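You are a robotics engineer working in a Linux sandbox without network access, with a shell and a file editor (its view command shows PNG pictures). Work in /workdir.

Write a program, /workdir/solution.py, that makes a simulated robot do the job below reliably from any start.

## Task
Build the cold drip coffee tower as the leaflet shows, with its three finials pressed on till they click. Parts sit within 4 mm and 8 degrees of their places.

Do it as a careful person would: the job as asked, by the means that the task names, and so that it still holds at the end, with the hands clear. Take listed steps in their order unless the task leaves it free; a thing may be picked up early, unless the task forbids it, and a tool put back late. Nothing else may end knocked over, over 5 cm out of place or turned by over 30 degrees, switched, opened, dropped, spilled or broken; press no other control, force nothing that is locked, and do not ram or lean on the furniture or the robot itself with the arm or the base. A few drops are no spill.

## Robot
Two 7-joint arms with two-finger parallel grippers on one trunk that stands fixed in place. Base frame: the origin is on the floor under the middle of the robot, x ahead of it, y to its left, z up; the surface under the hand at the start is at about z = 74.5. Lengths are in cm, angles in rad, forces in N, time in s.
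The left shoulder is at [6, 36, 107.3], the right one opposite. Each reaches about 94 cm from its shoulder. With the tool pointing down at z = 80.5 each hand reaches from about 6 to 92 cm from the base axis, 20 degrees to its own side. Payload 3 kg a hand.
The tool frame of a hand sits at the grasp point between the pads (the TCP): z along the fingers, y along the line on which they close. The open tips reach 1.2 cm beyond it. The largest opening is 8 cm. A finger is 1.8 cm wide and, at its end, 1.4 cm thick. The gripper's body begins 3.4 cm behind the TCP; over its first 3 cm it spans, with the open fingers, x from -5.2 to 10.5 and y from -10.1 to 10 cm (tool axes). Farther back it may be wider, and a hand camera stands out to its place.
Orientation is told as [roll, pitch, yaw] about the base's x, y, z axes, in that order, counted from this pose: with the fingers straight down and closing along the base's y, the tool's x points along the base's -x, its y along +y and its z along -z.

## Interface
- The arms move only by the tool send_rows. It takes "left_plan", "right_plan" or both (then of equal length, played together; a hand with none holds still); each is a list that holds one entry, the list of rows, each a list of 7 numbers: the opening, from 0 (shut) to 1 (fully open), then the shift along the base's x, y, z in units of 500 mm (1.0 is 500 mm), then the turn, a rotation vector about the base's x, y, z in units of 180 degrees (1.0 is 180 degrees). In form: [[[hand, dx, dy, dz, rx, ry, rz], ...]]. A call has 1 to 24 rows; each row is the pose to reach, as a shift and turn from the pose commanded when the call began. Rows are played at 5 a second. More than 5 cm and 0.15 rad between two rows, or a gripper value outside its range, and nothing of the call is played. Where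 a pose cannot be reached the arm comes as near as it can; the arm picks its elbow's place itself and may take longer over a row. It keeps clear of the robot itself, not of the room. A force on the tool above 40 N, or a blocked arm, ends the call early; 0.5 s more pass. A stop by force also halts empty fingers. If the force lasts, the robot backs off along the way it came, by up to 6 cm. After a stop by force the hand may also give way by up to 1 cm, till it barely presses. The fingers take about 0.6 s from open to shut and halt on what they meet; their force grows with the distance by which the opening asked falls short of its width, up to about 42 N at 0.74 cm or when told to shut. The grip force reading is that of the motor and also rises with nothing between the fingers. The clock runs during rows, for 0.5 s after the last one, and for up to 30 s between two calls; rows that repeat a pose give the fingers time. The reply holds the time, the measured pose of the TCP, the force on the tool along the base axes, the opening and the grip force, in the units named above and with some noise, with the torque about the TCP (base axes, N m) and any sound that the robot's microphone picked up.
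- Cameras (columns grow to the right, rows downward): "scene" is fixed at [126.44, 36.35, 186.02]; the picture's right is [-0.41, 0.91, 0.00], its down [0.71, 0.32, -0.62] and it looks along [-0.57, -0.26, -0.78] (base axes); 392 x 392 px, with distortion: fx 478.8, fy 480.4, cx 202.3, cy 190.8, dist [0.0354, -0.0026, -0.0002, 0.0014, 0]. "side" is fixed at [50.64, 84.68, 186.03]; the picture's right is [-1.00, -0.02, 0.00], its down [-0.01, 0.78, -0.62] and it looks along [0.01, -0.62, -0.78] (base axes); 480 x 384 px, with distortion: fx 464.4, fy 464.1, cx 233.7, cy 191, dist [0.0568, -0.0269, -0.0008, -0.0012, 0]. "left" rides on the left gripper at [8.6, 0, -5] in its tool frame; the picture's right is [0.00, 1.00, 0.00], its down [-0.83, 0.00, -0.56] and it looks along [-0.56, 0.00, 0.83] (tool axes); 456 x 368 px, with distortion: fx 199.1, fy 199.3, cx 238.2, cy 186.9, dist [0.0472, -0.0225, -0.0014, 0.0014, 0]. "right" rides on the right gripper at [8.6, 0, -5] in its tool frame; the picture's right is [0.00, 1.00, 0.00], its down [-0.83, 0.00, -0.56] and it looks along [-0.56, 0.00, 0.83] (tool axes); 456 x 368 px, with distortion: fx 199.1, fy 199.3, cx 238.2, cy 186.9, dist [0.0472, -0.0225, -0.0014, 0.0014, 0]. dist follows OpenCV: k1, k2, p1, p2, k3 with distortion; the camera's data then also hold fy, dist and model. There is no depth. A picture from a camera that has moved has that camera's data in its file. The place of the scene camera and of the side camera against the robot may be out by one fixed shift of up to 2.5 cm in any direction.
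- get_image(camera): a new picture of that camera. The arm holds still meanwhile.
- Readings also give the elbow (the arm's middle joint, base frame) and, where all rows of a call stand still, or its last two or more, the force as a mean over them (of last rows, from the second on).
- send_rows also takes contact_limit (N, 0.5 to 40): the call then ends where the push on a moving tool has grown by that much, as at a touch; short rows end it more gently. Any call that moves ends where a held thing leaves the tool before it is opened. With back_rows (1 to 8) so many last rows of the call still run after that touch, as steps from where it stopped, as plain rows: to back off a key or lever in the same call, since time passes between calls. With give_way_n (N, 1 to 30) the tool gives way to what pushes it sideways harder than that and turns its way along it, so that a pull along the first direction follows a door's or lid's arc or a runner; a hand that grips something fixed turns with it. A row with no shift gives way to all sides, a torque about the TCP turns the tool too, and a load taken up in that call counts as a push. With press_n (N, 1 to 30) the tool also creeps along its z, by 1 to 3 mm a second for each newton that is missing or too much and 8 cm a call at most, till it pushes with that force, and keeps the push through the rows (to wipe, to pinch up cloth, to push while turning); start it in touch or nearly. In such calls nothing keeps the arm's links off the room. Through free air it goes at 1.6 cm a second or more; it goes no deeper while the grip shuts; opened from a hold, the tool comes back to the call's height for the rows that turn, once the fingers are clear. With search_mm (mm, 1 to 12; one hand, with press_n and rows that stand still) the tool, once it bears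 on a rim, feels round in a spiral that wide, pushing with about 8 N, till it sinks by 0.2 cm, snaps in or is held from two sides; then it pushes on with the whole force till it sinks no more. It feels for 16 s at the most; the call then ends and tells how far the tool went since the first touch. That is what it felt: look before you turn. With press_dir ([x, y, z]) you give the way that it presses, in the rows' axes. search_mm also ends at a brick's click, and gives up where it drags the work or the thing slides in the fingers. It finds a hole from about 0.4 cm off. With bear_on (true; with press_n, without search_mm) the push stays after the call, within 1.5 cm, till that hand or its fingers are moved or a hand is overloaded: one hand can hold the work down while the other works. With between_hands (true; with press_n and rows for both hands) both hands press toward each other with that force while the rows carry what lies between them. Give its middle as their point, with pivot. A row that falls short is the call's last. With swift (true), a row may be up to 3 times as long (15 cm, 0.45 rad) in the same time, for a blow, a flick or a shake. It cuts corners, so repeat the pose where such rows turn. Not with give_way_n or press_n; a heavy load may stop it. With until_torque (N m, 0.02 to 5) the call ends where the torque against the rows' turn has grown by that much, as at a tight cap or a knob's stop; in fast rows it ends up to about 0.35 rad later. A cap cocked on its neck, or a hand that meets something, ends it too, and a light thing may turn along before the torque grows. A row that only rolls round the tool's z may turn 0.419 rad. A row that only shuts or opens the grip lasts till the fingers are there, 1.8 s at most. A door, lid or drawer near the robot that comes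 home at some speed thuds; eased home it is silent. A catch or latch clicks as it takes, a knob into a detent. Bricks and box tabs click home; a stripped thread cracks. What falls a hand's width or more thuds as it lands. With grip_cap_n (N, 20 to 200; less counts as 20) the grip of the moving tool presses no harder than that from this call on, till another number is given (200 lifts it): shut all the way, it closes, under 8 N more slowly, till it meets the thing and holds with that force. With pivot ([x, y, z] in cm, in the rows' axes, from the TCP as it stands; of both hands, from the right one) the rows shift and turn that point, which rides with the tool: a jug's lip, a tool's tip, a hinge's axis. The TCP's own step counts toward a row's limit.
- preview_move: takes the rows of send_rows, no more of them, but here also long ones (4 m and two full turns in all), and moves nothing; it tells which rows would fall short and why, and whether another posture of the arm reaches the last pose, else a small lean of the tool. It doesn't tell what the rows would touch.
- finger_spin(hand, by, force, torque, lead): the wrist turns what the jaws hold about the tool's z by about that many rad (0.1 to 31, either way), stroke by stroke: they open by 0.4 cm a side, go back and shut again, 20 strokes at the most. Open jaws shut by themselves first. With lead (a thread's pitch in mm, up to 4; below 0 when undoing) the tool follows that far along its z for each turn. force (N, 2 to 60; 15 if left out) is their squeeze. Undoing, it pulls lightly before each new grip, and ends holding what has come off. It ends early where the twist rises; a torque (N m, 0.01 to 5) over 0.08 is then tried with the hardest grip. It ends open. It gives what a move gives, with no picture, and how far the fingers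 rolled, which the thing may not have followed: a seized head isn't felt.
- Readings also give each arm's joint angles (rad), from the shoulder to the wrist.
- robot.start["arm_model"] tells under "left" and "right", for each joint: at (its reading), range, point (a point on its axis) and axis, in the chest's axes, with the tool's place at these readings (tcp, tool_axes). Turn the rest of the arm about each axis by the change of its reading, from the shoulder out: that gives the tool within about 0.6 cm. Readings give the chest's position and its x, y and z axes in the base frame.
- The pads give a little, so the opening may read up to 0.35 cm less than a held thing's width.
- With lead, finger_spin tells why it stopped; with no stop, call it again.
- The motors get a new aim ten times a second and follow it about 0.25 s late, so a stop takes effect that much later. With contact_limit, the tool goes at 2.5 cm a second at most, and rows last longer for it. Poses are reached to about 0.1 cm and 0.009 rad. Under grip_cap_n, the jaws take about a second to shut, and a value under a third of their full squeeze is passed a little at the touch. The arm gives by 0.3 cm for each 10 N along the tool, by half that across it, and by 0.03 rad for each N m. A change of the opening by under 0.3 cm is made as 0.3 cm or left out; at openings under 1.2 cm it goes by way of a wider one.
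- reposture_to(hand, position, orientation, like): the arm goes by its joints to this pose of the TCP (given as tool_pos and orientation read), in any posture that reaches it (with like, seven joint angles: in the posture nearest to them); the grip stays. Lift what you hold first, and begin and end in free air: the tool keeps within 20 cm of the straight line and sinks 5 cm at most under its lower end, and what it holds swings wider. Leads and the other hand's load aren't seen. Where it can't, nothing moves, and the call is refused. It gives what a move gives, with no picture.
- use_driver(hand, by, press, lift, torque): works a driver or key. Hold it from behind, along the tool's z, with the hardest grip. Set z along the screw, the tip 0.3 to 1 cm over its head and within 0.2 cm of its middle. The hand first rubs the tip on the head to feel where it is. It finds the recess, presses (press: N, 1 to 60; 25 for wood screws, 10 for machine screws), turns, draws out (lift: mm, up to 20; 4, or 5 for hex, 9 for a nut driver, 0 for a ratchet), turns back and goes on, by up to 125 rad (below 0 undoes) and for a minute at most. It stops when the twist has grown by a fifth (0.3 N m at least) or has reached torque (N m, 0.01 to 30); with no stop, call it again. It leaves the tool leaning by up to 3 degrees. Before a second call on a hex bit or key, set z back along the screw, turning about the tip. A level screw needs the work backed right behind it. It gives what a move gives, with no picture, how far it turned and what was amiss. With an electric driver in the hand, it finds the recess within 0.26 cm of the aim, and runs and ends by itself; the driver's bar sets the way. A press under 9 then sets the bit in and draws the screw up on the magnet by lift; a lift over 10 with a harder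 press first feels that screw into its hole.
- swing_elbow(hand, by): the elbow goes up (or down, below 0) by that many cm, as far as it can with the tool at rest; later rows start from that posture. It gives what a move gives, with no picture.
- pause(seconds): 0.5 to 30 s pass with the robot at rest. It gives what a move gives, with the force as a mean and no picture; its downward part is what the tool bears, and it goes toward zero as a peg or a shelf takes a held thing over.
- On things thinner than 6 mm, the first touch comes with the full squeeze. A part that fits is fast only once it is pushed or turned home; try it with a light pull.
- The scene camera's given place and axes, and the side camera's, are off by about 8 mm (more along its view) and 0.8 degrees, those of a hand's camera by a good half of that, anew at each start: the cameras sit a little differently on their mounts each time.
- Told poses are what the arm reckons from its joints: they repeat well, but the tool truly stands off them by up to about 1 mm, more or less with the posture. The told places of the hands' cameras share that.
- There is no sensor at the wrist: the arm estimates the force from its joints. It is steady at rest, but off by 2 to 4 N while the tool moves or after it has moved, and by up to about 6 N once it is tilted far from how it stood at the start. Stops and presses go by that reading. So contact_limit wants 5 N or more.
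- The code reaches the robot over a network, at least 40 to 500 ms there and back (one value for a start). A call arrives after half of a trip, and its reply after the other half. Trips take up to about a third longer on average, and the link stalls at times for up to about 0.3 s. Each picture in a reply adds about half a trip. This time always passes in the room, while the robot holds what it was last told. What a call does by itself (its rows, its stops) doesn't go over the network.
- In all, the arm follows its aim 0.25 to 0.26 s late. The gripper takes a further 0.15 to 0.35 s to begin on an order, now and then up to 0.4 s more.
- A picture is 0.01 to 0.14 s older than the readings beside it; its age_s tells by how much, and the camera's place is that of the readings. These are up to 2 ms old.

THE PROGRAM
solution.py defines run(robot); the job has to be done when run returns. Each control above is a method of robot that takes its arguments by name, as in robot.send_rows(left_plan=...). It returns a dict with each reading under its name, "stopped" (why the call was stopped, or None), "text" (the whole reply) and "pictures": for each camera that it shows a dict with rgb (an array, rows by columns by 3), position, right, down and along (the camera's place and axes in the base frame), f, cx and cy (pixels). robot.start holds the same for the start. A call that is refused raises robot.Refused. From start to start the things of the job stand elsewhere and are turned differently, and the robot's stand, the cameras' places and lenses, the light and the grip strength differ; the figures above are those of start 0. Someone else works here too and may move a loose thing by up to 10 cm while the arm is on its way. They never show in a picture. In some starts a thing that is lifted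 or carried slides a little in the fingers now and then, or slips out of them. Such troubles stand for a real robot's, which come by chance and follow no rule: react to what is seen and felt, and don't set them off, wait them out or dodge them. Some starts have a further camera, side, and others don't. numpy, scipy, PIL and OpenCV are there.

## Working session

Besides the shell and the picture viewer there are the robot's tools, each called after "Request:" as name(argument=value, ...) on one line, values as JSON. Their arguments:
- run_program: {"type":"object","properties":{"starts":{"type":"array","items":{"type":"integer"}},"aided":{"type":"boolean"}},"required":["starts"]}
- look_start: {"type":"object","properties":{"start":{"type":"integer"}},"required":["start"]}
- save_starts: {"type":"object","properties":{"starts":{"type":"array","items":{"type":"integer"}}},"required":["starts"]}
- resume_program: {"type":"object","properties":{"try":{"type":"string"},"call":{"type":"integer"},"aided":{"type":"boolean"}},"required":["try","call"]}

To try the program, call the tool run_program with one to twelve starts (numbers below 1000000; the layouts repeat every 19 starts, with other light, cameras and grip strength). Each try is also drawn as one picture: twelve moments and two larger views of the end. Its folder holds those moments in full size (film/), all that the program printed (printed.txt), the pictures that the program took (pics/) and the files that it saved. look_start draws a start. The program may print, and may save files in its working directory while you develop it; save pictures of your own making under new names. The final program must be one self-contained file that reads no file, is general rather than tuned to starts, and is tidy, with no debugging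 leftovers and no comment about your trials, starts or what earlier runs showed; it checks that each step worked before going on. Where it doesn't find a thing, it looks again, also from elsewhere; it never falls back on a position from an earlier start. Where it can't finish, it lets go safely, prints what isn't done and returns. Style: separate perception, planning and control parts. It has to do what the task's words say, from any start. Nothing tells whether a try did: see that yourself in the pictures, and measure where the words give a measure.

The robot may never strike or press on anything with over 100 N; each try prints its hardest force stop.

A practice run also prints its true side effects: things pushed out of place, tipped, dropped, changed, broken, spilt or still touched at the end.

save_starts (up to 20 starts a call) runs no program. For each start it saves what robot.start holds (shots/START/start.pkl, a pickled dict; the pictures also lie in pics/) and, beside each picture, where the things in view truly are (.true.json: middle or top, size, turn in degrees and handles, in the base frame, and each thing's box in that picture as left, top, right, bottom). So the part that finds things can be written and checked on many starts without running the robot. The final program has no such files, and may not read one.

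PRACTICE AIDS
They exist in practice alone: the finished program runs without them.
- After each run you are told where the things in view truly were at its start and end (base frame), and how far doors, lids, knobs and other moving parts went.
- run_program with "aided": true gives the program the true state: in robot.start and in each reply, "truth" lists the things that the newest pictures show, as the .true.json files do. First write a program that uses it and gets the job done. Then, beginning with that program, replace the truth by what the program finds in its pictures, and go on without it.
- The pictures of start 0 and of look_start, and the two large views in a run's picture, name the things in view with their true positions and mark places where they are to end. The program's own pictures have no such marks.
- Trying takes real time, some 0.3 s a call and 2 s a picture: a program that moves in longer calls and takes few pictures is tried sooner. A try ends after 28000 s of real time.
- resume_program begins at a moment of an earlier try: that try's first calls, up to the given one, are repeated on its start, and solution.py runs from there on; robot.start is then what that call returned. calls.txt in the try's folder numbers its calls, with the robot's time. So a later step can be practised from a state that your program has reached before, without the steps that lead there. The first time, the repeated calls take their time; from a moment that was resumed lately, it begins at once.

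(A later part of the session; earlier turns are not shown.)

```bash
cd /workdir; cat src/f_find.py
```

```text
# ---- Finding the table, the mats, the leaflet and the parts ----------------------------

RANDOM = np.random.default_rng(0)
score_of = operator.attrgetter("score")


def evolve(score, population, spread, rounds=8, keep=16, children=16):
    """A random search for the parameters with the highest score."""
    for k in range(rounds + 1):
        values = score(population)
        order = np.argsort(-values)[:keep]
        best, value = population[order[0]], values[order[0]]
        offspring = np.repeat(population[order], children, 0)
        population = np.r_[population[order], offspring + RANDOM.normal(size=offspring.shape) * spread * 0.72 ** k]
    return best, float(value)


def flat_poses(parameters, height):
    """Poses on a level surface from x, y and yaw."""
    return make_pose(parameters[..., :3] * [1, 1, 0] + UP * height, turn(parameters[..., 2:3] * UP))


def find_table(evidence, height):
    grid = lattice(np.arange(10.0, 125), np.arange(-95.0, 96), [height])[:, :, 0]
    colours = evidence.at(grid)
    wood = ndimage.binary_opening(colours[..., TABLE] + colours[..., MAT] + colours[..., BOARD] > 0.55, iterations=2)
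    labels, _ = ndimage.label(ndimage.binary_dilation(wood, iterations=2))
    top = wood & (labels == 1 + np.argmax(np.bincount(labels.ravel())[1:]))
    return cv2.convexHull(grid[top][:, :2].astype(np.float32))[:, 0].astype(float)


def find_mats(evidence, bench):
    step, (low, high) = 0.3, (bench.outline.min(0), bench.outline.max(0))
    grid = lattice(np.arange(low[0], high[0], step), np.arange(low[1], high[1], step), [bench.height + MAT_HEIGHT])[:, :, 0]
    colours = evidence.at(grid)
    contrast = colours[..., MAT] - colours[..., TABLE]
    labels, count = ndimage.label(ndimage.binary_opening((contrast > 0.2) & (bench.inset(grid) > 0), iterations=2))
    side = np.c_[np.ones(30), np.linspace(-0.95, 0.95, 30)]
    rim = np.r_[side, -side, side[:, ::-1], -side[:, ::-1]]

    def score(boxes):
        def band(grow):
            local = np.pad(rim * boxes[:, None, 3:] + grow * np.trunc(rim), ((0, 0), (0, 0), (0, 1)))
            return sample(contrast, (to_world(flat_poses(boxes, 0), local)[..., 1::-1] - low[::-1]) / step).mean(1)
        return band(-0.25) + band(-1.0) - band(0.25) - band(1.0)

    mats = []
    for label in np.flatnonzero(np.bincount(labels.ravel())[1:] * step ** 2 > 120) + 1:
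        centre, size, angle = cv2.minAreaRect(grid[labels == label][:, :2].astype(np.float32))
        start = np.array([[*centre, np.radians(angle), size[0] / 2, size[1] / 2]])
        box, _ = evolve(score, start, [0.6, 0.6, 0.04, 0.6, 0.6], rounds=12)
        section = [(-box[3], -1), (box[3], -1), (box[3], MAT_HEIGHT), (-box[3], MAT_HEIGHT)]
        mats.append(Prism(flat_poses(box, bench.height), section, box[4]))
    return mats


def find_bare(evidence, bench):
    """Places with some flat and empty table or mat around them."""
    low, high = bench.outline.min(0), bench.outline.max(0)
    grid = lattice(np.arange(low[0], high[0]), np.arange(low[1], high[1]), [0.0])[:, :, 0]
    grid[..., 2] = bench.floor(grid)
    colours = evidence.at(grid)
    empty = ndimage.minimum_filter(ndimage.uniform_filter(colours[..., TABLE] + colours[..., MAT], 3), 5) > 0.55
    flat = ndimage.maximum_filter(grid[..., 2], 7) == ndimage.minimum_filter(grid[..., 2], 7)
    return grid[::2, ::2][(empty & flat & (bench.inset(grid) > 7))[::2, ::2]]


def find_leaflet(evidence, bench):
    """The leaflet is a white board that leans back from a front edge on the table."""
    board = np.r_[lattice(np.arange(3.0, 24, 4), np.arange(-18.0, 19, 6)).reshape(-1, 2),
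                  lattice([0.8], np.arange(-20.0, 21, 2))[0], lattice(np.arange(2.0, 20, 2), [-20.2, 20.2]).reshape(-1, 2)]
    board = np.c_[0.5 * board[:, 0], board[:, 1], 0.7 + 0.866 * board[:, 0]]
    beside = np.r_[lattice([-1.0], np.arange(-22.0, 23, 2), [0]).reshape(-1, 3),
                   lattice(np.arange(0.0, 8), [-22.0, 22.0], [0]).reshape(-1, 3)]

    def score(places):
        poses = flat_poses(places, bench.height)
        on, off = (evidence.at(to_world(poses, points)) for points in (board, beside))
        return (on[..., WHITE] - on[..., TABLE]).mean(1) + 0.6 * (off[..., TABLE] - off[..., WHITE]).mean(1)

    places = lattice(np.arange(45.0, 105, 3), np.arange(-48.0, 49, 6), np.arange(-0.8, 0.9, 0.2)).reshape(-1, 3)
    place, value = evolve(score, places, [1.5, 3, 0.08], keep=8, children=8)
    return [Prism(flat_poses(place, bench.height), LEAFLET_SECTION, LEAFLET_HALF_WIDTH + 0.5)] if value > 0.55 else []


class ColourSpace:
    """The materials that the views show at each point of a block of space."""

    def __init__(self, evidence, bench, low, high, step):
        self.low, self.step = np.array(low, float), step
        self.grid = lattice(*[np.arange(a, b, step, dtype=np.float32) for a, b in zip(low, high)])
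        self.values = np.stack([evidence.at(layer) for layer in np.moveaxis(self.grid, 2, 0)], 2)
        self.values[bench.inset(self.grid[:, :, 0]) < -1] = 0

    def erase(self, thing, margin):
        """Takes away what a known thing explains, and counts its inside against other parts."""
        first = np.maximum((thing.centre - thing.reach - margin - self.low) // self.step, 0).astype(int)
        block = tuple(slice(a, a + int(2 * (thing.reach + margin) / self.step) + 2) for a in first)
        distances = thing.distance(self.grid[block])
        self.values[block][distances < margin] = 0
        self.values[block][distances < -0.3, TABLE] = 3

    def at(self, points, materials):
        cells = np.clip(((points - self.low) / self.step + 0.5).astype(int), 0, np.array(self.values.shape[:3]) - 1)
        return self.values[cells[..., 0], cells[..., 1], cells[..., 2], materials]

    def seeds(self, kind, count):
        """The places that look most like the middle of a part of this kind."""
        width = np.clip(kind.radius * 0.4, 0.4, 3.0) / self.step
        likeness = self.values[..., kind.colour] - 0.5 * (self.values[..., TABLE] + self.values[..., MAT])
        likeness = ndimage.gaussian_filter(likeness, (width, width, min(width, 0.3 * kind.height / self.step)), mode="nearest")
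        best, layer = likeness.max(2), likeness.argmax(2)
        peaks = np.argwhere((best == ndimage.maximum_filter(best, int(2 * max(kind.radius, 1.5) / self.step) | 1)) & (best > 0.08))
        peaks = peaks[np.argsort(-best[tuple(peaks.T)])[:count]]
        return [self.grid[i, j, layer[i, j]].astype(float) for i, j in peaks]


def pose_from(kind, centre, axis):
    axes = swing(UP, unit(axis))
    return make_pose(centre - axes @ kind.middle, axes)


def guesses(kind, seed, space, bench):
    """Poses near a seed in which the part stands, lies or leans and fills the space of its colours."""
    chosen = RANDOM.permutation(np.flatnonzero(kind.colours < SHADE))[:110]
    core = kind.skin[chosen] - min(0.3, kind.height / 4) * kind.normals[chosen]
    shell = (kind.skin + 1.3 * kind.normals)[RANDOM.permutation(len(kind.skin))[:90]]

    def poses(rows):
        axis = unit(rows[..., 3:])
        lift = np.maximum(bench.floor(rows[..., :3]), bench.perch(seed)) + kind.rest_height(axis) + rows[..., 2]
        return pose_from(kind, rows[..., :3] * [1, 1, 0] + lift[..., None] * UP, axis)

    def score(rows):
        placed = poses(rows)
        within, around = to_world(placed, core), to_world(placed, shell)
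        value = space.at(within, kind.colours[chosen]) - 0.3 * (space.at(within, TABLE) + space.at(within, MAT))
        above = around[..., 2] > bench.height + 0.3
        beside = (space.at(around, kind.colour) * above).sum(1) / (above.sum(1) + 1)
        return value.mean(1) - 0.6 * beside - 0.02 * np.abs(rows[:, 2]) - (rows[:, 2] < -1.1) - (rows[:, 2] > 3)

    found = []
    for lean, wobble in ((0, 0), (0.6, 0.12), (np.pi / 2, 0.12))[:1 if kind in (BASE, HOLDER) else 3]:
        count = 500 if lean else 150
        axes = np.sin(lean) * heading(RANDOM.uniform(0, 2 * np.pi, count)) + np.cos(lean) * UP
        places = seed[:2] + RANDOM.normal(size=(count, 2)) * 0.3 * kind.radius
        places += axes[:, :2] * RANDOM.uniform(-0.35, 0.35, (count, 1)) * kind.height
        population = np.c_[places, RANDOM.uniform(0, 1.2, count), axes]
        row, value = evolve(score, population, [0.5, 0.5, 0.4, wobble, wobble, wobble], rounds=6, keep=10, children=12)
        found.append((value, poses(row)))
    top = max(value for value, _ in found)
    return [pose for value, pose in found if value > max(0.1, top - 0.15)]


def best_views(centre, views, count):
    """The nearest views that show a place."""
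    shown = [view for view in views if view.shows(view.project(centre[None]))[0]]
    return sorted(shown, key=lambda view: np.linalg.norm(view.eye - centre))[:count]


def colour_match(part, views, evidence, things):
    """How far the part shows in its own colours, and its main colour ends at its outline."""
    kind, hits, spills = part.kind, np.zeros((SHADE, 2)), [np.zeros(5)]
    chosen = np.flatnonzero(kind.colours < SHADE)[::max(1, len(kind.skin) // 250)]
    colours = kind.colours[chosen]
    points, normals = to_world(part.pose, kind.skin[chosen]), kind.normals[chosen] @ part.pose[:3, :3].T
    for view in views:
        image, pixels = evidence.images[view], view.project(points)
        shows = view.shows(pixels) & ((unit(view.eye - points) * normals).sum(1) > 0.3)
        shows[shows] = ~hidden(points[shows], view.eye, [part, *things, *load_of(view)])
        values = sample(image, pixels[shows]) / 255
        values[:, BOARD] += 0.7 * values[:, DARK]  # boards in shadow
        matches = values[np.arange(len(values)), colours[shows]] + 0.3 * (1 - values[:, SHADE])
        np.add.at(hits, colours[shows], np.c_[matches, np.ones(len(values))])
        hull = cv2.convexHull(view.project(to_world(part.pose, kind.skin + 0.5 * kind.normals)).astype(np.float32))[:, 0]
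        rim = np.concatenate([np.linspace(a, b, 1 + int(np.linalg.norm(a - b)), False) for a, b in zip(hull, np.roll(hull, -1, 0))])
        rim += 1.5 * unit(rim - rim.mean(0))
        spills.append(sample(image, rim[view.shows(rim)])[:, kind.colour] / 255)
    weights = np.sqrt(hits[:, 1])
    match = (hits[:, 0] / (hits[:, 1] + 1e-6)) @ weights / (weights.sum() + 1e-6)
    return float(match * (1 - np.concatenate(spills).mean()) ** 2)


def with_best_spin(kind, pose, evidence):
    """Turns the base or a deck about its axis to where its three pins or holes show."""
    spins = pose @ spun(np.arange(0, 2 * np.pi / 3, 0.02))
    colours = evidence.at(to_world(spins, PIN_PLACES + UP * (kind.height - (0.6 if kind is BASE else 0))))
    return spins[np.argmin(ndimage.uniform_filter1d(colours[..., BOARD].sum(1), 5, mode="wrap"))]


def variants(kind, pose):
    """A guess, and the same turned end for end."""
    return [pose] + [pose_from(kind, Part(kind, pose).centre, -pose[:3, 2])] * (not kind.keyed)


def rests(part, bench, things):
    """1 where the part bears on something; less where it hovers over that, or reaches into it."""
    drops = np.arange(0, 2.1, 0.1)
    points = (part.skin(200) - np.multiply.outer(drops, UP)[:, None]).astype(np.float32)
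    near = [thing for thing in bench.mats + bench.stands + things
            if np.linalg.norm(thing.centre - part.centre) < thing.reach + part.reach + 2]
    gaps = np.array([part.centre[2] - part.kind.rest_height(part.axis) - bench.height - drops]
                    + [thing.distance(points).min(1) for thing in near])
    bears = (gaps < np.minimum(gaps[:, :1], 0) - 0.1).any(0)
    misfit = max(drops[np.argmax(np.r_[bears[:-1], True])] - 0.15, -gaps[:, 0].min())
    return 0.7 + 0.3 * float(np.exp(-(misfit / {FINIAL: 0.5, DECK: 2.0}.get(part.kind, 0.9)) ** 4))


def examine(kind, pose, evidence, bench, things):
    """Fits a guess to the views and scores it by edges, colours and how it rests."""
    views = best_views(Part(kind, pose).centre, evidence.views, 5)
    if len(views) < 2:
        return Part(kind, pose)
    if kind.keyed:
        pose = with_best_spin(kind, pose, evidence)
    lean = 0.01 if kind in (BASE, HOLDER) else 0.15

    def fitted(start, blurs):
        motion, edges = fit_parts([Part(kind, start)], views, things, spring(0.6, [lean, lean, 0.15]), blurs)
        part = Part(kind, motion @ start)
        plausible = rests(part, bench, things) * (0.9 if part.axis[2] < -0.5 else 1)
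        return replace(part, score=float(np.sqrt(edges * colour_match(part, views, evidence, things))) * plausible)

    part = fitted(pose, COARSE_TO_FINE)
    slides = (-0.5, 0.5) if 0.25 < part.score < SURE_SCORE else ()  # one ring is easily taken for the next
    return max([part] + [fitted(shifted(part.pose, slide * part.axis), FINE) for slide in slides], key=score_of)


class Gleam:
    """The brass that some views show round a place. Being a mirror, brass is sure to show its
    colour only where it reflects the light from above."""

    def __init__(self, centre, views, evidence):
        self.views, self.maps, self.totals = views, [], []
        self.points, self.normals, colours, self.areas = FINIAL.solids[0].surface(0.27)
        self.bore = colours == DARK
        for view in views:
            window = Evidence.silhouette(view, centre + 2.3 * unit(FINIAL.skin - FINIAL.middle))
            colours = evidence.images[view].astype(np.float32) / 255
            brass = (colours[..., BRASS] + colours[..., WHITE]) * window
            self.maps.append(np.dstack([brass, colours[..., [TABLE, MAT, BOARD]].sum(2)]))
            depth = (centre - view.eye) @ view.pose[:3, 2]
            self.totals.append(brass.sum() * depth ** 3 / np.linalg.norm(centre - view.eye) / view.focal.prod())

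    def overlap(self, poses):
        """How well a finial in each of these poses accounts for it, from 0 to 1."""
        points = to_world(poses, self.points).astype(np.float32)
        normals = (self.normals @ np.swapaxes(poses[:, :3, :3], 1, 2)).astype(np.float32)
        shares = []
        for view, image, total in zip(self.views, self.maps, self.totals):
            towards = unit(view.eye - points.mean((0, 1))).astype(np.float32)
            facing = np.maximum(normals @ towards, 0)
            lit = np.clip(3 * (2 * facing * normals[..., 2] - towards[2]) + 0.5, 0, 1)
            brass, floor = np.moveaxis(sample(image, view.project(points)), -1, 0)
            right = (facing * np.where(self.bore, 0.3, 1) * brass) @ self.areas
            wrong = (facing * np.where(self.bore, floor, lit * (1 - brass) + (1 - lit) * floor)) @ self.areas
            shares.append(right / (np.maximum(total, right) + wrong + 0.1))
        return np.mean(shares, 0)


def finial_near(seed, evidence, bench, things):
    """The finial that best accounts for the brass near a place, however it is turned."""
    views = best_views(seed, evidence.views, 7)
    around = seed + 0.7 * np.r_[np.eye(3), -np.eye(2, 3)]
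    views = [view for view in views if hidden(around, view.eye, things + load_of(view)).sum() < 2][:5]
    if len(views) < 2:
        return Part(FINIAL, make_pose(seed))
    gleam, found = Gleam(seed, views, evidence), []
    for tilt, wobble, bonus in ((0, 0, -0.02), (np.pi / 2, 0.25, 0), (2.5, 0.25, -0.02)):
        axes = np.sin(tilt) * heading(RANDOM.uniform(0, 2 * np.pi, 400)) + np.cos(tilt) * UP
        rows = np.c_[seed + RANDOM.normal(size=(400, 3)) * [0.4, 0.4, 0.6], axes]
        row, _ = evolve(lambda rows: gleam.overlap(pose_from(FINIAL, rows[:, :3], rows[:, 3:])), rows,
                        [0.25] * 3 + [wobble] * 3, rounds=7, keep=10, children=10)
        pose = pose_from(FINIAL, row[:3], row[3:])
        motion, edges = fit_parts([Part(FINIAL, pose)], views, things, spring(0.15, 0.4 * wobble + 0.002), COARSE_TO_FINE[1:])
        part = Part(FINIAL, motion @ pose)
        part.score = float(np.sqrt(edges * gleam.overlap(part.pose[None])[0])) * rests(part, bench, things) + bonus
        found.append(part)
    return max(found, key=score_of)


def clash(part, thing):
    """Whether the two cannot both be there."""
    def overlap(a, b):
        return (b.distance(to_world(a.pose, a.kind.skin)) < -0.25).mean() > 0.12

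    if np.linalg.norm(part.centre - thing.centre) > part.reach + thing.reach:
        return False
    if not isinstance(thing, Part):
        return overlap(part, thing)
    twin = thing.kind is part.kind and np.linalg.norm(part.centre - thing.centre) < 1.2
    return twin or overlap(part, thing) or overlap(thing, part)


def best_set(candidates, wanted):
    """The candidates that fit together and have the highest score in all."""
    sets = [[]]
    for part in sorted(candidates, key=lambda part: -part.score):
        clashes = {other for other in set(itertools.chain(*sets)) if clash(part, other)}
        sets += [chosen + [part] for chosen in sets
                 if not clashes.intersection(chosen) and sum(other.kind is part.kind for other in chosen) < wanted[part.kind]]
        sets = sorted(sets, key=lambda chosen: -sum(other.score - LEAST_SCORE for other in chosen))[:200]
    return sets[0]


def find_parts(wanted, views, bench, known, low, high, height=15, keen=False):
    """Looks between two corners of the table for parts, given as kinds with counts, beside the known things."""
    found, space = [], None
    for group in SEARCH_ORDER:
        kinds, things, candidates = [kind for kind in group if wanted.get(kind)], known + found, []
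        if not kinds:
            continue
        evidence = Evidence(views, bench, things, keen)
        if space is None or (found and found[-1].kind in (BASE, DECK)):
            space = ColourSpace(evidence, bench, [*low, bench.height + 0.4], [*high, bench.height + height], 0.6)
        for thing in things:
            space.erase(thing, 0.4 if isinstance(thing, Part) else 1.5)
        for kind in kinds:
            for seed in space.seeds(kind, wanted[kind] + 3):
                poses = guesses(kind, seed, space, bench)
                if kind is FINIAL:
                    candidates += [finial_near(Part(kind, pose).centre, evidence, bench, things) for pose in poses[:1]]
                else:
                    candidates += [examine(kind, other, evidence, bench, things)
                                   for pose in poses for other in variants(kind, pose)]
        found += best_set([part for part in candidates if part.score > LEAST_SCORE
                           and not any(clash(part, other) for other in things)], wanted)
    return found


LEAST_SCORE, SURE_SCORE = 0.35, 0.55
SEARCH_ORDER = [(BASE, DECK), (SHORT_POST, LONG_POST, HOLDER), (CARAFE, GROUNDS_GLASS, FLASK), (STONE, LID), (FINIAL,)]
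CONTENTS = {BASE: 1, DECK: 2, SHORT_POST: 3, LONG_POST: 3, CARAFE: 1, GROUNDS_GLASS: 1, FLASK: 1, STONE: 1, LID: 1, FINIAL: 3}


def stands_under(part, bench):
    """The peg of a post that stands on a mat, or the battens under a deck there."""
    floor = bench.floor(part.centre)
    foot = np.r_[part.centre[:2], floor]
    if floor == bench.height or part.axis[2] < 0.98:
        return []
    if part.kind is DECK:
        axes = max((part.pose @ spun(np.arange(3) * 2 * np.pi / 3))[:, :3, :3], key=lambda axes: abs(axes[0, 0]))
        return [Prism(make_pose(foot + axes @ place, axes), BATTEN_SECTION, 0.6) for place in BATTEN_PLACES]
    return [Part(PEG, make_pose(foot))] if part.kind in (SHORT_POST, LONG_POST) else []


def survey_bench(views, height):
    bench = Bench(height)
    evidence = Evidence(views, bench)
    bench.outline = find_table(evidence, height)
    bench.mats, bench.fixtures = find_mats(evidence, bench), find_leaflet(evidence, bench)
    bench.bare = find_bare(evidence, bench)
    found = find_parts({**CONTENTS, HOLDER: 2}, views, bench, bench.things(), bench.outline.min(0), bench.outline.max(0))
    bench.parts = [part for part in found if part.kind is not HOLDER]
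    bench.fixtures += [part for part in found if part.kind is HOLDER]
    bench.stands = [stand for part in bench.parts for stand in stands_under(part, bench)]
    return bench
```

```bash
cd /workdir; cat src/g_track.py src/d_fit.py; cat devtail.py; cat t17.py
```

```text
# ---- Following known parts -------------------------------------------------------------

LEAST_SHARE = 0.36  # of a contour that lies on edges where the part is truly there


def levelled(part, views, things):
    """A part that stands or lies nearly flat does so exactly; fits what is then left free."""
    kind, axis = part.kind, part.axis
    flat = max((UP, unit(axis * [1, 1, 0])), key=lambda other: other @ axis)
    if angle_between(flat, axis) > max(0.05, 0.3 / kind.reach):
        return part
    axes = swing(axis, flat) @ part.pose[:3, :3]
    pose = make_pose(part.centre - axes @ kind.middle, axes)
    stiffness = spring(0.2, [1e-4, 1e-4, 0.05])
    return Part(kind, fit_parts([Part(kind, pose)], views, things, stiffness)[0] @ pose, part.score)


def find_again(part, views, bench):
    """The part as close views show it near where it was taken to be, or None."""
    kind, things, keen = part.kind, bench.things(part), not part.kind.keyed and bench.perch(part.centre) > 0
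    evidence = Evidence(views, bench, things, keen)
    if kind is FINIAL:
        candidates = [finial_near(part.centre, evidence, bench, things)]
    else:
        candidates = [examine(kind, pose, evidence, bench, things) for pose in variants(kind, part.pose)]
    if max(other.score for other in candidates) < SURE_SCORE:
        reach = kind.reach + 11
        low, high = part.centre[:2] - reach, part.centre[:2] + reach
        candidates += find_parts({kind: 1}, views, bench, things, low, high, keen=keen)
    best = max(candidates, key=score_of)
    return levelled(best, views, things) if best.score > LEAST_SCORE else None


def is_gone(part, views, bench):
    """Whether the views show bare table or mat where the part should be, and not its edges."""
    kind, bare = part.kind, []
    chosen = np.flatnonzero(kind.colours < SHADE)[::max(1, len(kind.skin) // 120)]
    points, normals = to_world(part.pose, kind.skin[chosen]), kind.normals[chosen] @ part.pose[:3, :3].T
    for view in views:
        pixels = view.project(points)
        shows = view.shows(pixels) & ((unit(view.eye - points) * normals).sum(1) > 0.5)
        shows &= np.linalg.norm(view.eye - points, axis=1) < 45
        shows[shows] = ~hidden(points[shows], view.eye, bench.things() + load_of(view))
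        bare.append(sample(colour_image(view, bench.height), pixels[shows])[:, [TABLE, MAT]].sum(1) / 255)
    bare = np.concatenate(bare)
    if len(bare) < len(chosen) / 3 or bare.mean() < 0.6:
        return False
    return fit_parts([part], views, bench.things(part), spring(0.1, 0.01))[1] < LEAST_SHARE


def squared_up(load):
    """Closing jaws bring a part's axis into the plane midway between them."""
    if load.kind is DECK:
        origin = load.pose[:3, 3] * [0.5, 1, 1]
        return Part(DECK, make_pose(origin, swing(load.axis, unit(load.axis * [1, 0, 1])) @ load.pose[:3, :3]))
    held_at = -load.pose[:3, 3] @ load.axis
    axes = swing(load.axis, unit(load.axis * [1, 0, 1])) @ load.pose[:3, :3]
    return Part(load.kind, make_pose((load.pose[:3, 3] + held_at * load.axis) * [1, 0, 1] - held_at * axes[:, 2], axes))


def is_pinched(load, gap):
    """Whether a part in the tool's frame is as wide between the pads as they are apart."""
    pads = lattice([-0.7, 0, 0.7], [-gap / 2, gap / 2], np.linspace(-0.6, 1.1, 6)).reshape(-1, 3)
    return abs(load.distance(pads).min()) < 0.3


def load_share(load, views, things):
    """How much of a held part's contour lies on edges. Its rings count extra, as only they show a slide."""
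    likeness, on_ring = [np.zeros(1)], [np.ones(1, bool)]
    for view in views:
        points, tangents = visible_contour([load], view.tool, view, things)
        if len(points):
            _, offsets, strengths = find_edges(view, to_world(view.tool, points), tangents @ view.tool[:3, :3].T, 2)
            likeness.append((strengths * np.exp(-0.5 * (offsets / FINE[-1]) ** 2)).max(1))
            on_ring.append(np.abs(tangents @ load.axis) < 0.1)
    likeness, on_ring = np.concatenate(likeness), np.concatenate(on_ring)
    return float(likeness.mean() + likeness[on_ring].mean()) / 2


def fit_load(load, views, things):
    """How a part sits in the hand: as before, unless the newest views plainly show that it has slid or swung."""
    gap = views[-1].gap
    views = [view for view in views[-3:] if abs(view.gap - gap) < 0.3]

    def fitted(slide, shifts, turns, blurs=COARSE_TO_FINE):
        start = Part(load.kind, shifted(load.pose, slide))
        stiffness = spring(shifts, turns, -start.centre)
        part = Part(load.kind, fit_parts([start], views, things, stiffness, blurs, [v.tool for v in views])[0] @ start.pose)
        return replace(part, score=load_share(part, views, things))

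    if load.kind is DECK:
        views = views[-1:]
        return fitted(0, [0.15, 0.15, 0.1], [0.01, 0.02, 0.03])
    kept = replace(load, score=fitted(0, [0.03, 0.03, 0.05], 0.003, FINE).score * is_pinched(load, gap))
    if kept.score > 0.65:
        return kept
    down = -views[-1].tool[2, :3]
    slides = [length * way for way in [UP] + [down] * int(down[2] < 0.9) for length in np.arange(-0.4, 3.3, 0.4)]
    swings = [0.003, 0.003 if load.kind is FINIAL else 0.08, 0.003]
    moved = [fitted(slide, [0.03, 0.02, 0.3], swings) for slide in slides
             if is_pinched(Part(load.kind, shifted(load.pose, slide)), gap)]
    moved = [part for part in moved if is_pinched(part, gap) and np.linalg.norm(part.centre - load.centre) > 0.25]
    best = max([kept] + moved, key=score_of)
    return best if best.score > kept.score + 0.22 / len(views) else kept


def fit_tower(tower, guides, views, bench):
    """Corrects the tower as a whole, then the parts that will guide the next one. Tells whether it is there."""
    parts = tower.parts()
    stiffness = spring([0.5, 0.5, 0.05], [1e-4, 1e-4, 0.03])
    motion, share = fit_parts(parts, views, bench.things(*parts), stiffness)
    if share < LEAST_SHARE:
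        return False
    for part in parts:
        part.pose = motion @ part.pose
    for guide in [seat.part for seat in guides if seat.part and seat is not tower.foot]:
        stiffness = spring([0.04, 0.04, 0.01], 1e-4)
        guide.pose = fit_parts([guide], views, bench.things(guide), stiffness, FINE)[0] @ guide.pose
    return True


def find_tower(tower, views, bench):
    """Looks for a tower that has been moved as a whole. Tells whether it was found."""
    parts, foot = tower.parts(), tower.foot.part.pose
    things = bench.things(*parts)
    evidence = Evidence(views, bench, things)
    disc = np.concatenate([part.skin(200) for part in parts if part.kind.keyed]) - foot[:3, 3]
    beside = 10.5 * heading(np.arange(40) * np.pi / 20)

    def score(places):
        on, off = (evidence.at(np.pad(places, ((0, 0), (0, 1)))[:, None] + foot[:3, 3] + points)
                   for points in (disc, beside))
        return on[..., [BOARD, DARK]].sum(-1).mean(1) - on[..., TABLE].mean(1) + 0.5 * off[..., TABLE].mean(1)

    place, _ = evolve(score, lattice(*[np.arange(-14.0, 15, 2)] * 2).reshape(-1, 2), 1.0, keep=6, children=8)
    fits = []
    for spin in spun(np.arange(-1.0, 1.1, 0.125)):
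        guess = shifted(foot, np.r_[place, 0]) @ spin @ inverse(foot)
        moved = [Part(part.kind, guess @ part.pose) for part in parts]
        motion, share = fit_parts(moved, views, things, spring([0.6, 0.6, 0.05], [1e-4, 1e-4, 0.08]))
        fits.append((share, motion @ guess))
    share, motion = max(fits, key=lambda fit: fit[0])
    for part in parts if share > LEAST_SHARE else []:
        part.pose = motion @ part.pose
    return share > LEAST_SHARE


def guide_points(tower, seat):
    """Points on what the next part has to meet, to aim the camera at."""
    ring = heading(np.arange(12) * np.pi / 6)
    bottom = tower.goal(seat)[:3, 3]
    if seat.kind is DECK:
        return np.concatenate([guide.part.pose[:3, 3] + guide.kind.height * UP + 0.3 * ring[::3] for guide in seat.supports])
    radius = min(seat.kind.radius, 3.0)
    return np.r_[bottom + seat.entry * UP + 0.5 * radius * ring[::2], bottom + seat.entry * UP + radius * ring]


# ---- Fitting a part to the edges in pictures -----------------------------------------

COARSE_TO_FINE, FINE = (3.0, 2.0, 1.2, 0.8, 0.6), (1.2, 0.8, 0.6)  # how far off an edge may be, in pixels
SIGHT_STEPS = np.r_[0.15, 0.3, 0.5, 0.75, np.arange(1.0, 8, 0.5), np.arange(8.0, 30, 0.8)].astype(np.float32)


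def hidden(points, eye, things):
    """Which of the points lie behind one of the things, seen from the eye."""
    lengths = np.linalg.norm(eye - points, axis=1)
    towards = (eye - points) / lengths[:, None]
    covered = np.zeros(len(points), bool)
    for thing in things:
        along = np.clip(((thing.centre - points) * towards).sum(1), 0, lengths)
        near = ~covered & (np.linalg.norm(points + along[:, None] * towards - thing.centre, axis=1) < thing.reach)
        if near.any():
            steps = SIGHT_STEPS[(SIGHT_STEPS > along[near].min() - thing.reach) & (SIGHT_STEPS < along[near].max() + thing.reach)]
            steps = np.minimum(steps, lengths[near, None] - 2)
            probes = (points[near, None] + steps[..., None] * towards[near, None]).astype(np.float32)
            covered[near] = (thing.distance(probes) < -0.06).any(1)
    return covered


def load_of(view):
    return [Part(view.load.kind, view.tool @ view.load.pose)] if view.load else []


def circle(radius, centre, spacing):
    count = int(np.clip(2 * np.pi * radius / spacing, 10, 64))
    out = heading(np.arange(count) * 2 * np.pi / count)
    return centre + radius * out, np.cross(UP, out), out


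def contour(kind, eye, spacing):
    """Where the part has edges when seen from the eye, in its own frame: points and tangents."""
    points, tangents = [], []
    for solid in kind.solids:
        rel = eye - solid.offset
        off_axis, bearing = max(np.hypot(*rel[:2]), 1e-6), np.arctan2(rel[1], rel[0])
        for k, (radius, height) in enumerate(solid.corners):
            normal, before = solid.normals[k], solid.normals[k - 1]
            bend = before[0] * normal[1] - before[1] * normal[0]
            if radius > 0 and (bend > 0.1 or solid.colours[k] != solid.colours[k - 1]):
                at, along, out = circle(radius, solid.offset + height * UP, spacing)
                facing = [((n[0] * out + n[1] * UP) * (eye - at)).sum(1) > 0 for n in (normal, before)]
                crisp = bend > 0.65 or solid.colours[k] != solid.colours[k - 1]
                shows = facing[0] | facing[1] if crisp else facing[0] ^ facing[1]
                points.append(at[shows]), tangents.append(along[shows])
            length = np.linalg.norm(solid.sides[k])
            if solid.real[k] and normal[0] > 0.3 and length > 0.3:
                count = max(1, round(length / spacing))
                radii, heights = (solid.corners[k] + np.outer(np.arange(count) + 0.5, solid.sides[k]) / count).T
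                cosine = (radii - normal[1] * (rel[2] - heights) / normal[0]) / off_axis
                exists = np.abs(cosine) < 0.95
                for sign in (-1, 1):
                    out = heading(bearing + sign * np.arccos(cosine[exists]))
                    points.append(solid.offset + radii[exists, None] * out + heights[exists, None] * UP)
                    tangents.append((solid.sides[k, 0] * out + solid.sides[k, 1] * UP) / length)
    for radius, height, x, y in kind.rings:
        at, along, _ = circle(radius, np.array([x, y, height]), spacing / 2)
        points.append(at), tangents.append(along)
    return np.concatenate(points), np.concatenate(tangents)


def visible_contour(parts, carrier, view, things):
    """The stretches of the parts' contours that this view shows: points and tangents in the carrier's frame."""
    points, tangents, placed = [], [], [Part(part.kind, carrier @ part.pose) for part in parts]
    for part, there in zip(parts, placed):
        spacing = max(0.2, 4.5 * np.linalg.norm(view.eye - there.centre) / view.focal[0])
        at, along = contour(part.kind, to_local(there.pose, view.eye), spacing)
        points.append(to_world(part.pose, at))
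        tangents.append(along @ part.pose[:3, :3].T)
    points, tangents = np.concatenate(points), np.concatenate(tangents)
    world = to_world(carrier, points)
    shows = view.shows(view.project(world))
    shows[shows] = ~hidden(world[shows], view.eye, placed + things)
    return points[shows], tangents[shows]


def edge_image(view):
    """The picture in channels in which a step's size tells how plain an edge is."""
    if view.edges is None:
        red, green, blue = np.moveaxis(np.sqrt(view.rgb.astype(np.float32) + 8), -1, 0)
        view.edges = np.dstack([(red + green + blue) / 3, 1.5 * (red - green), green - blue])
    return view.edges


def find_edges(view, points, tangents, span):
    """Searches across the contour. Gives its normals in the picture and the three best edges for each point."""
    pixels = view.project(points)
    along = unit(view.project(points + 0.01 * tangents) - pixels)
    across = along[:, ::-1] * [1, -1]
    offsets = np.arange(-span - 1.25, span + 1.3, 0.5)
    strips = pixels[:, None, None] + offsets[:, None, None] * across[:, None, None] + np.array([[-1.0], [0], [1]]) * along[:, None, None]
    values = sample(edge_image(view), strips, cv2.INTER_CUBIC).mean(2)
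    step = np.linalg.norm(values[:, 3:] - values[:, :-3], axis=-1)
    before, middle, after = step[:, :-2], step[:, 1:-1], step[:, 2:]
    peaks = np.where((middle > before) & (middle >= after), middle, 0)
    where = offsets[1:-4] + 0.75 + 0.25 * (before - after) / np.minimum(before - 2 * middle + after, -1e-6)
    best = np.argsort(-peaks, axis=1)[:, :3]
    strength = np.take_along_axis(peaks, best, 1) ** 2
    return across, np.take_along_axis(where, best, 1) * (strength > 0), strength / (strength + 0.6 ** 2)


def pixel_slopes(view, points, across):
    """How far a point's image moves along the normal for each cm that it moves along x, y, z."""
    moved = view.project(points[:, None] + 0.01 * np.eye(3)) - view.project(points)[:, None]
    return (moved * across[:, None]).sum(-1) / 0.01


def fit_parts(parts, views, things, stiffness, blurs=COARSE_TO_FINE, carriers=None):
    """Moves parts as one rigid body till their contours lie on the edges in the views.

    The stiffness ties them to where they are: 6 x 6, for a shift of the first one's middle and
    a turn about that. With carriers, one pose for each view, their poses are relative to these.
    Gives the motion and the share of the contours that lies on edges.
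    """
    screens = [things + ([] if carriers else load_of(view)) for view in views]
    carriers, pivot, motion = carriers or [np.eye(4)] * len(views), parts[0].centre, np.eye(4)
    for stage, blur in enumerate(blurs):
        if stage in (0, 2):
            contours = [visible_contour(parts, c @ motion, view, s) for view, c, s in zip(views, carriers, screens)]
        centre, found = to_world(motion, pivot[None])[0], []
        for view, carrier, (points, tangents) in zip(views, carriers, contours):
            if len(points):
                placed = carrier @ motion
                world = to_world(placed, points)
                across, offsets, strengths = find_edges(view, world, tangents @ placed[:3, :3].T, np.ceil(2.5 * blur))
                slopes = pixel_slopes(view, world, across) @ carrier[:3, :3]
                found.append((np.c_[slopes, np.cross(to_world(motion, points) - centre, slopes)], offsets, strengths))
        if not found:
            return np.eye(4), 0.0
        rows, offsets, strengths = map(np.concatenate, zip(*found))
        drift, change = np.r_[centre - pivot, rotvec(motion[:3, :3])], np.zeros(6)
        for _ in range(4):
            likeness = strengths * np.exp(-0.5 * ((offsets - (rows @ change)[:, None]) / blur) ** 2)
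            weights = likeness / (likeness.sum(1, keepdims=True) + 0.15) / max(blur, 0.8) ** 2
            change = np.linalg.solve((rows.T * weights.sum(1)) @ rows + stiffness,
                                     rows.T @ (weights * offsets).sum(1) - stiffness @ drift)
        axes = turn(change[3:]) @ motion[:3, :3]
        motion = make_pose(centre + change[:3] - axes @ pivot, axes)
    return motion, float(likeness.max(1).mean())


def spring(shifts, turns, lever=(0, 0, 0)):
    """A stiffness from how far a pose may be off along and about the three axes, at a lever from the middle."""
    carry = np.eye(6)
    carry[:3, 3:] = np.cross(lever, np.eye(3))
    return carry.T @ np.diag(1 / np.r_[np.broadcast_to(shifts, 3), np.broadcast_to(turns, 3)] ** 2) @ carry




# DEV ----------------------------------------------------------------------------------
import time as _t, pickle as _p, traceback as _tb, builtins as _b
np.set_printoptions(precision=2, suppress=True, linewidth=200)
_N={'drip tower base':BASE,'drip carafe':CARAFE,'short tower post':SHORT_POST,'long tower post':LONG_POST,'tower deck':DECK,'grounds glass':GROUNDS_GLASS,'filter stone':STONE,'water flask':FLASK,'flask lid':LID,'finial':FINIAL}
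_KN={v:k for k,v in list(globals().items()) if isinstance(v,Kind)}
_S=dict(truth=[],n=0,t=0,log=[],calls=0,f=None,b=None)
def _w(*a):
    print(f"{_S['t']:.0f}s c{_S['calls']} p{_S['n']}",*a,file=_S['f'],flush=True)
def _pk(p): return p and (_KN[p.kind],p.pose.copy(),p.score)
def _err(p):
    T=[t for t in _S['truth'] if _N.get(t['name']) is p.kind]
    if not T: return f'{p.centre} t{np.degrees(np.arccos(np.clip(p.axis[2],-1,1))):.0f} s{p.score:.2f} notruth'
    t=min(T,key=lambda t:np.linalg.norm(p.centre-t['centre']))
    s=f"{p.centre} err{p.centre-t['centre']} t{np.degrees(np.arccos(np.clip(p.axis[2],-1,1))):.1f}/{t['tilt']} s{p.score:.2f}"
    if p.kind.keyed: s+=f" dyaw{(np.degrees(np.arctan2(p.pose[1,0],p.pose[0,0]))-t['yaw']-90+60)%120-60:.1f}"
    return s
class _R:
    def __init__(s,r): s.r=r; s.start=r.start; s.Refused=r.Refused
    def __getattr__(s,k):
        def f(**kw):
            try: o=getattr(s.r,k)(**kw)
            except s.Refused as e: _w('REFUSED',k,e); raise
            _S['calls']+=1; _S['t']=o.get('time_s',_S['t'])
            if k=='get_image':
                t=o.get('truth') or []; _S['truth']=t['things'] if isinstance(t,dict) else t
                _S['pic']={a:b for a,b in o['pictures'][kw['camera']].items() if a!='rgb'}
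            ex=[x for x in o['text'].split('\n') if x and not x.startswith(('left_','right_','chest','time_s','left joints','right joints','stopped','every row','stops so far'))] if k!='get_image' else []
            if o['stopped'] or ex:
                side='left' if 'left_plan' in kw else 'right'
                _w('   ',k,(o['stopped'] or '')[:90],str(ex)[:230],o.get(side+'_tool_pos'),o.get(side+'_force'),o.get(side+'_finger_gap'))
            if k=='reposture_to': _w('REPOSTURE',kw['hand'])
            return o
        return f
def _hook(c,name,after=None,before=None):
    o=getattr(c,name) if isinstance(c,type) else c[name]
    def f(*a,**k):
        if before: before(*a,**k)
        r=o(*a,**k)
        if after: after(r,*a,**k)
        return r
    if isinstance(c,type): setattr(c,name,f)
    else: c[name]=f
def _look(v,arm):
    v.n=_S['n']; _S['n']+=1
    _S['log'].append(dict(ev='view',n=v.n,side=arm.side,pic=_S['pic'],mount=arm.mount,gap=arm.gap,load=_pk(arm.load),truth=_S['truth'],joints=arm.joints,call=_S['calls']))
def _ev(ev,views=(),**k):
    B=_S['b']; bench=B.bench
    _S['log'].append(dict(ev=ev,views=[v.n for v in views],parts=[_pk(p) for p in bench.parts],fix=[_pk(p) if isinstance(p,Part) else (p.pose,p.section,p.half_width) for p in bench.fixtures],
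        mats=[(p.pose,p.section,p.half_width) for p in bench.mats],outline=bench.outline,height=bench.height,bare=bench.bare if ev=='survey' else None,
        seats=[bench.parts.index(s.part) if s.part in bench.parts else None for s in B.tower.seats] if B.tower else None,**k))
def _held(arm): return Part(arm.load.kind,arm.pose@arm.load.pose,arm.load.score)
_hook(Arm,'look',_look)
_hook(Builder,'__init__',lambda r,b,robot:_S.update(b=b))
_hook(Builder,'survey',lambda r,b:(_ev('survey'),_w('survey',b.bench.height,[(p.kind.name[:5],round(p.score,2)) for p in b.bench.parts+b.bench.fixtures if isinstance(p,Part)])))
_hook(globals(),'find_again',before=lambda p,v,bench:_ev('inspect',v,part=bench.parts.index(p)),after=lambda r,p,v,bench:_w('inspect',p.kind.name,len(v),_err(r) if r else 'NONE','moved %.1f'%np.linalg.norm(r.centre-p.centre) if r else ''))
_hook(Builder,'confirm',before=lambda b,p,v:_ev('confirm',v,part=b.bench.parts.index(p)),after=lambda r,b,p,v:_w('  confirm',_err(p)))
_hook(Builder,'pick',before=lambda b,arm,p,mv,v:_w('PICK',p.kind.name,arm.side,'c%.1f'%mv.cost,'ball' if mv.as_ball else 'seat' if mv.seat else 'rest','lean %.0f'%np.degrees(angle_between(mv.take[:3,2],-UP)),'slant %.0f'%np.degrees(angle_between(mv.take[:3,2],-p.axis))),after=lambda r,b,arm,*a:_w('  gap',arm.gap,'q',arm.joints))
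_hook(Builder,'recover',before=lambda b:_p.dump(_S['log'],open('log.pkl','wb')))
_hook(globals(),'fit_tower',before=lambda t,g,v,b:_ev('tower',v,guides=[t.seats.index(s) for s in g]),after=lambda r,t,g,v,b:_w('  tower',r,'%.2f'%_S['tshare'],[_err(s.part) for s in g][:1]))
_hook(globals(),'fit_parts',after=lambda r,p,*a,**k:p[0].kind is BASE and _S.update(tshare=r[1]))
_hook(globals(),'find_tower',before=lambda t,v,b:_ev('findtower',v),after=lambda r,t,v,b:_w('FINDTOWER',r,_err(t.foot.part)))
_hook(globals(),'find_parts',before=lambda w,v,bench,known,lo,hi,**k:_S['b'].bench is bench and _ev('find',v,wanted={_KN[a]:b for a,b in w.items()},lo=lo,hi=hi))
def _play(r,arm,path,**k):
    if len(path)>3 and not r:
        q=arm.chain.follow(path[None],_S['q0'])[0][0,-1]; d=np.abs(q-arm.joints).max()
        _S['log'].append(dict(ev='play',side=arm.side,q0=_S['q0'],q1=arm.joints,path=path.astype('f4')))
_hook(Arm,'play',before=lambda arm,path,**k:_S.update(q0=arm.joints),after=_play)
def _elb(r,arm):
    if np.abs(arm.joints-_S['qe']).max()>1e-9: _w('  elbow',_S['qe'],arm.joints,arm.pose[:3,3]-_S['pe'])
_hook(Arm,'raise_elbow',before=lambda arm:_S.update(qe=arm.joints,pe=arm.pose[:3,3]),after=_elb)
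_hook(globals(),'fit_load',before=lambda l,v,th:_ev('load',v,load=_pk(l)),after=lambda r,l,v,th:_w('  load',r.pose[:3,3]-l.pose[:3,3],np.degrees(rotvec(r.pose[:3,:3]@l.pose[:3,:3].T)),'s%.2f'%r.score))
_hook(Builder,'sink',before=lambda b,arm,t:arm.load and _w('  over',_err(_held(arm)),'lean %.0f'%np.degrees(angle_between(arm.pose[:3,2],-UP))),after=lambda r,b,arm,t:_w('  left %.2f'%r))
_hook(globals(),'is_gone',after=lambda r,p,v,b:r and (_ev('gone',v,part=b.parts.index(p)),_w('GONE',p.kind.name,_err(p))))
_hook(Builder,'check_seat',before=lambda b,arm,p,s:_ev('seat',part=b.bench.parts.index(p),seat=b.tower.seats.index(s),first=_S['n']),after=lambda r,b,arm,p,s:_w('SEATED',p.kind.name,_err(p),'cpu %.0f'%_t.process_time()))
_hook(Builder,'put_by',after=lambda r,b,arm,g:_w('PUTBY',r.kind.name,r.centre,r.axis))
_hook(Builder,'search_near',after=lambda r,b,p:_w('search_near',p.kind.name,[_err(q) for q in b.known(p.kind)]))
_hook(Builder,'search_table',after=lambda r,b:(_ev('search'),_w('search_table',{k.name:len(b.known(k)) for k in CONTENTS if len(b.known(k))<CONTENTS[k]})))
_hook(Builder,'travel',after=lambda r,b,arm,end,then=None:r or _w('NOWAY',arm.side,arm.pose[:3,3],end[:3,3],end[:3,2],arm.joints))
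_hook(Builder,'retrace',after=lambda r,b,arm:_w('RETRACE',r))
_hook(Mishap,'__init__',lambda r,s,msg:_w('MISHAP',msg))
_run=run
def run(robot):
    _S['f']=open('dev.txt','w')
    try: _run(_R(robot))
    except Exception: _w(_tb.format_exc()); print(_tb.format_exc()[-600:])
    _w('END cpu %.0f'%_t.process_time()); _p.dump(_S['log'],open('log.pkl','wb'))
from dev import *
import time,sys
def bench(n):
    f=f'cache/b{n}.pkl'
    if not os.path.exists(f):
        S=survey(n);B=m.survey_bench(S['left']+S['right'],74.5)
        names={k:getattr(m,k) for k in dir(m) if isinstance(getattr(m,k),m.Kind)}
        for p in B.parts+B.fixtures:
            if isinstance(p,m.Part): p.kind=[k for k in names if names[k] is p.kind][0]
        pickle.dump(B,open(f,'wb'))
    B=pickle.load(open(f,'rb'))
    for p in B.parts+B.fixtures:
        if isinstance(p,m.Part): p.kind=getattr(m,p.kind)
    return B
def chains(n):
    st=pickle.load(open(f'shots/{n}/start.pkl','rb'))
    return [m.Chain(st['arm_model'][s],m.make_pose(st['chest position'],np.array(st['chest axes']).T)) for s in('left','right')]
def desc(mv,p):
    if not np.isfinite(mv.cost): return 'NONE'
    g=m.inverse(p.pose)@mv.take
    return f"{'LR'[mv.arm]} c{mv.cost:.1f} lean{np.degrees(m.angle_between(mv.take[:3,2],-m.UP)):.0f} sl{np.degrees(m.angle_between(g[:3,2],-m.UP)):.0f}"+' BALL'*mv.as_ball+('' if mv.seat else f' REST{mv.goal[:3,3]} ax{mv.goal[:3,2]}')
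if __name__=='__main__':
  for k in m.CONTENTS:
    if k is not m.BASE: print(k.name,len(m.grips_of(k)[0]),end='; ')
  print()
  for n in map(int,sys.argv[1:]):
    B=bench(n);C=chains(n);T=m.Tower([p for p in B.parts if p.kind is m.BASE][0]);print('start',n,len(B.bare))
    for p in B.parts:
        if p.kind in(m.SHORT_POST,m.LONG_POST,m.DECK,m.LID) or (p.kind is m.FINIAL and p.axis[2]>.9): p.pose=m.pose_from(p.kind,p.centre,m.UP) if not p.kind.keyed else p.pose
    for step in T.steps:
        for _ in step:
            free=[s for s in step if not s.part]
            p=max([p for p in B.parts if p.kind is step[0].kind and p not in T.parts()],key=lambda p:p.centre[1])
            t=time.time();mv=m.Planner(p,free,T,B,C,[0,0],[]).best()
            if mv.cost>5 or p.axis[2]<.9 or time.time()-t>2: print('  ',p.kind.name,p.centre,p.axis,desc(mv,p),'%.1fs'%(time.time()-t),flush=True)
            s=mv.seat or free[0]; p.pose=T.goal(s); s.part=p
```

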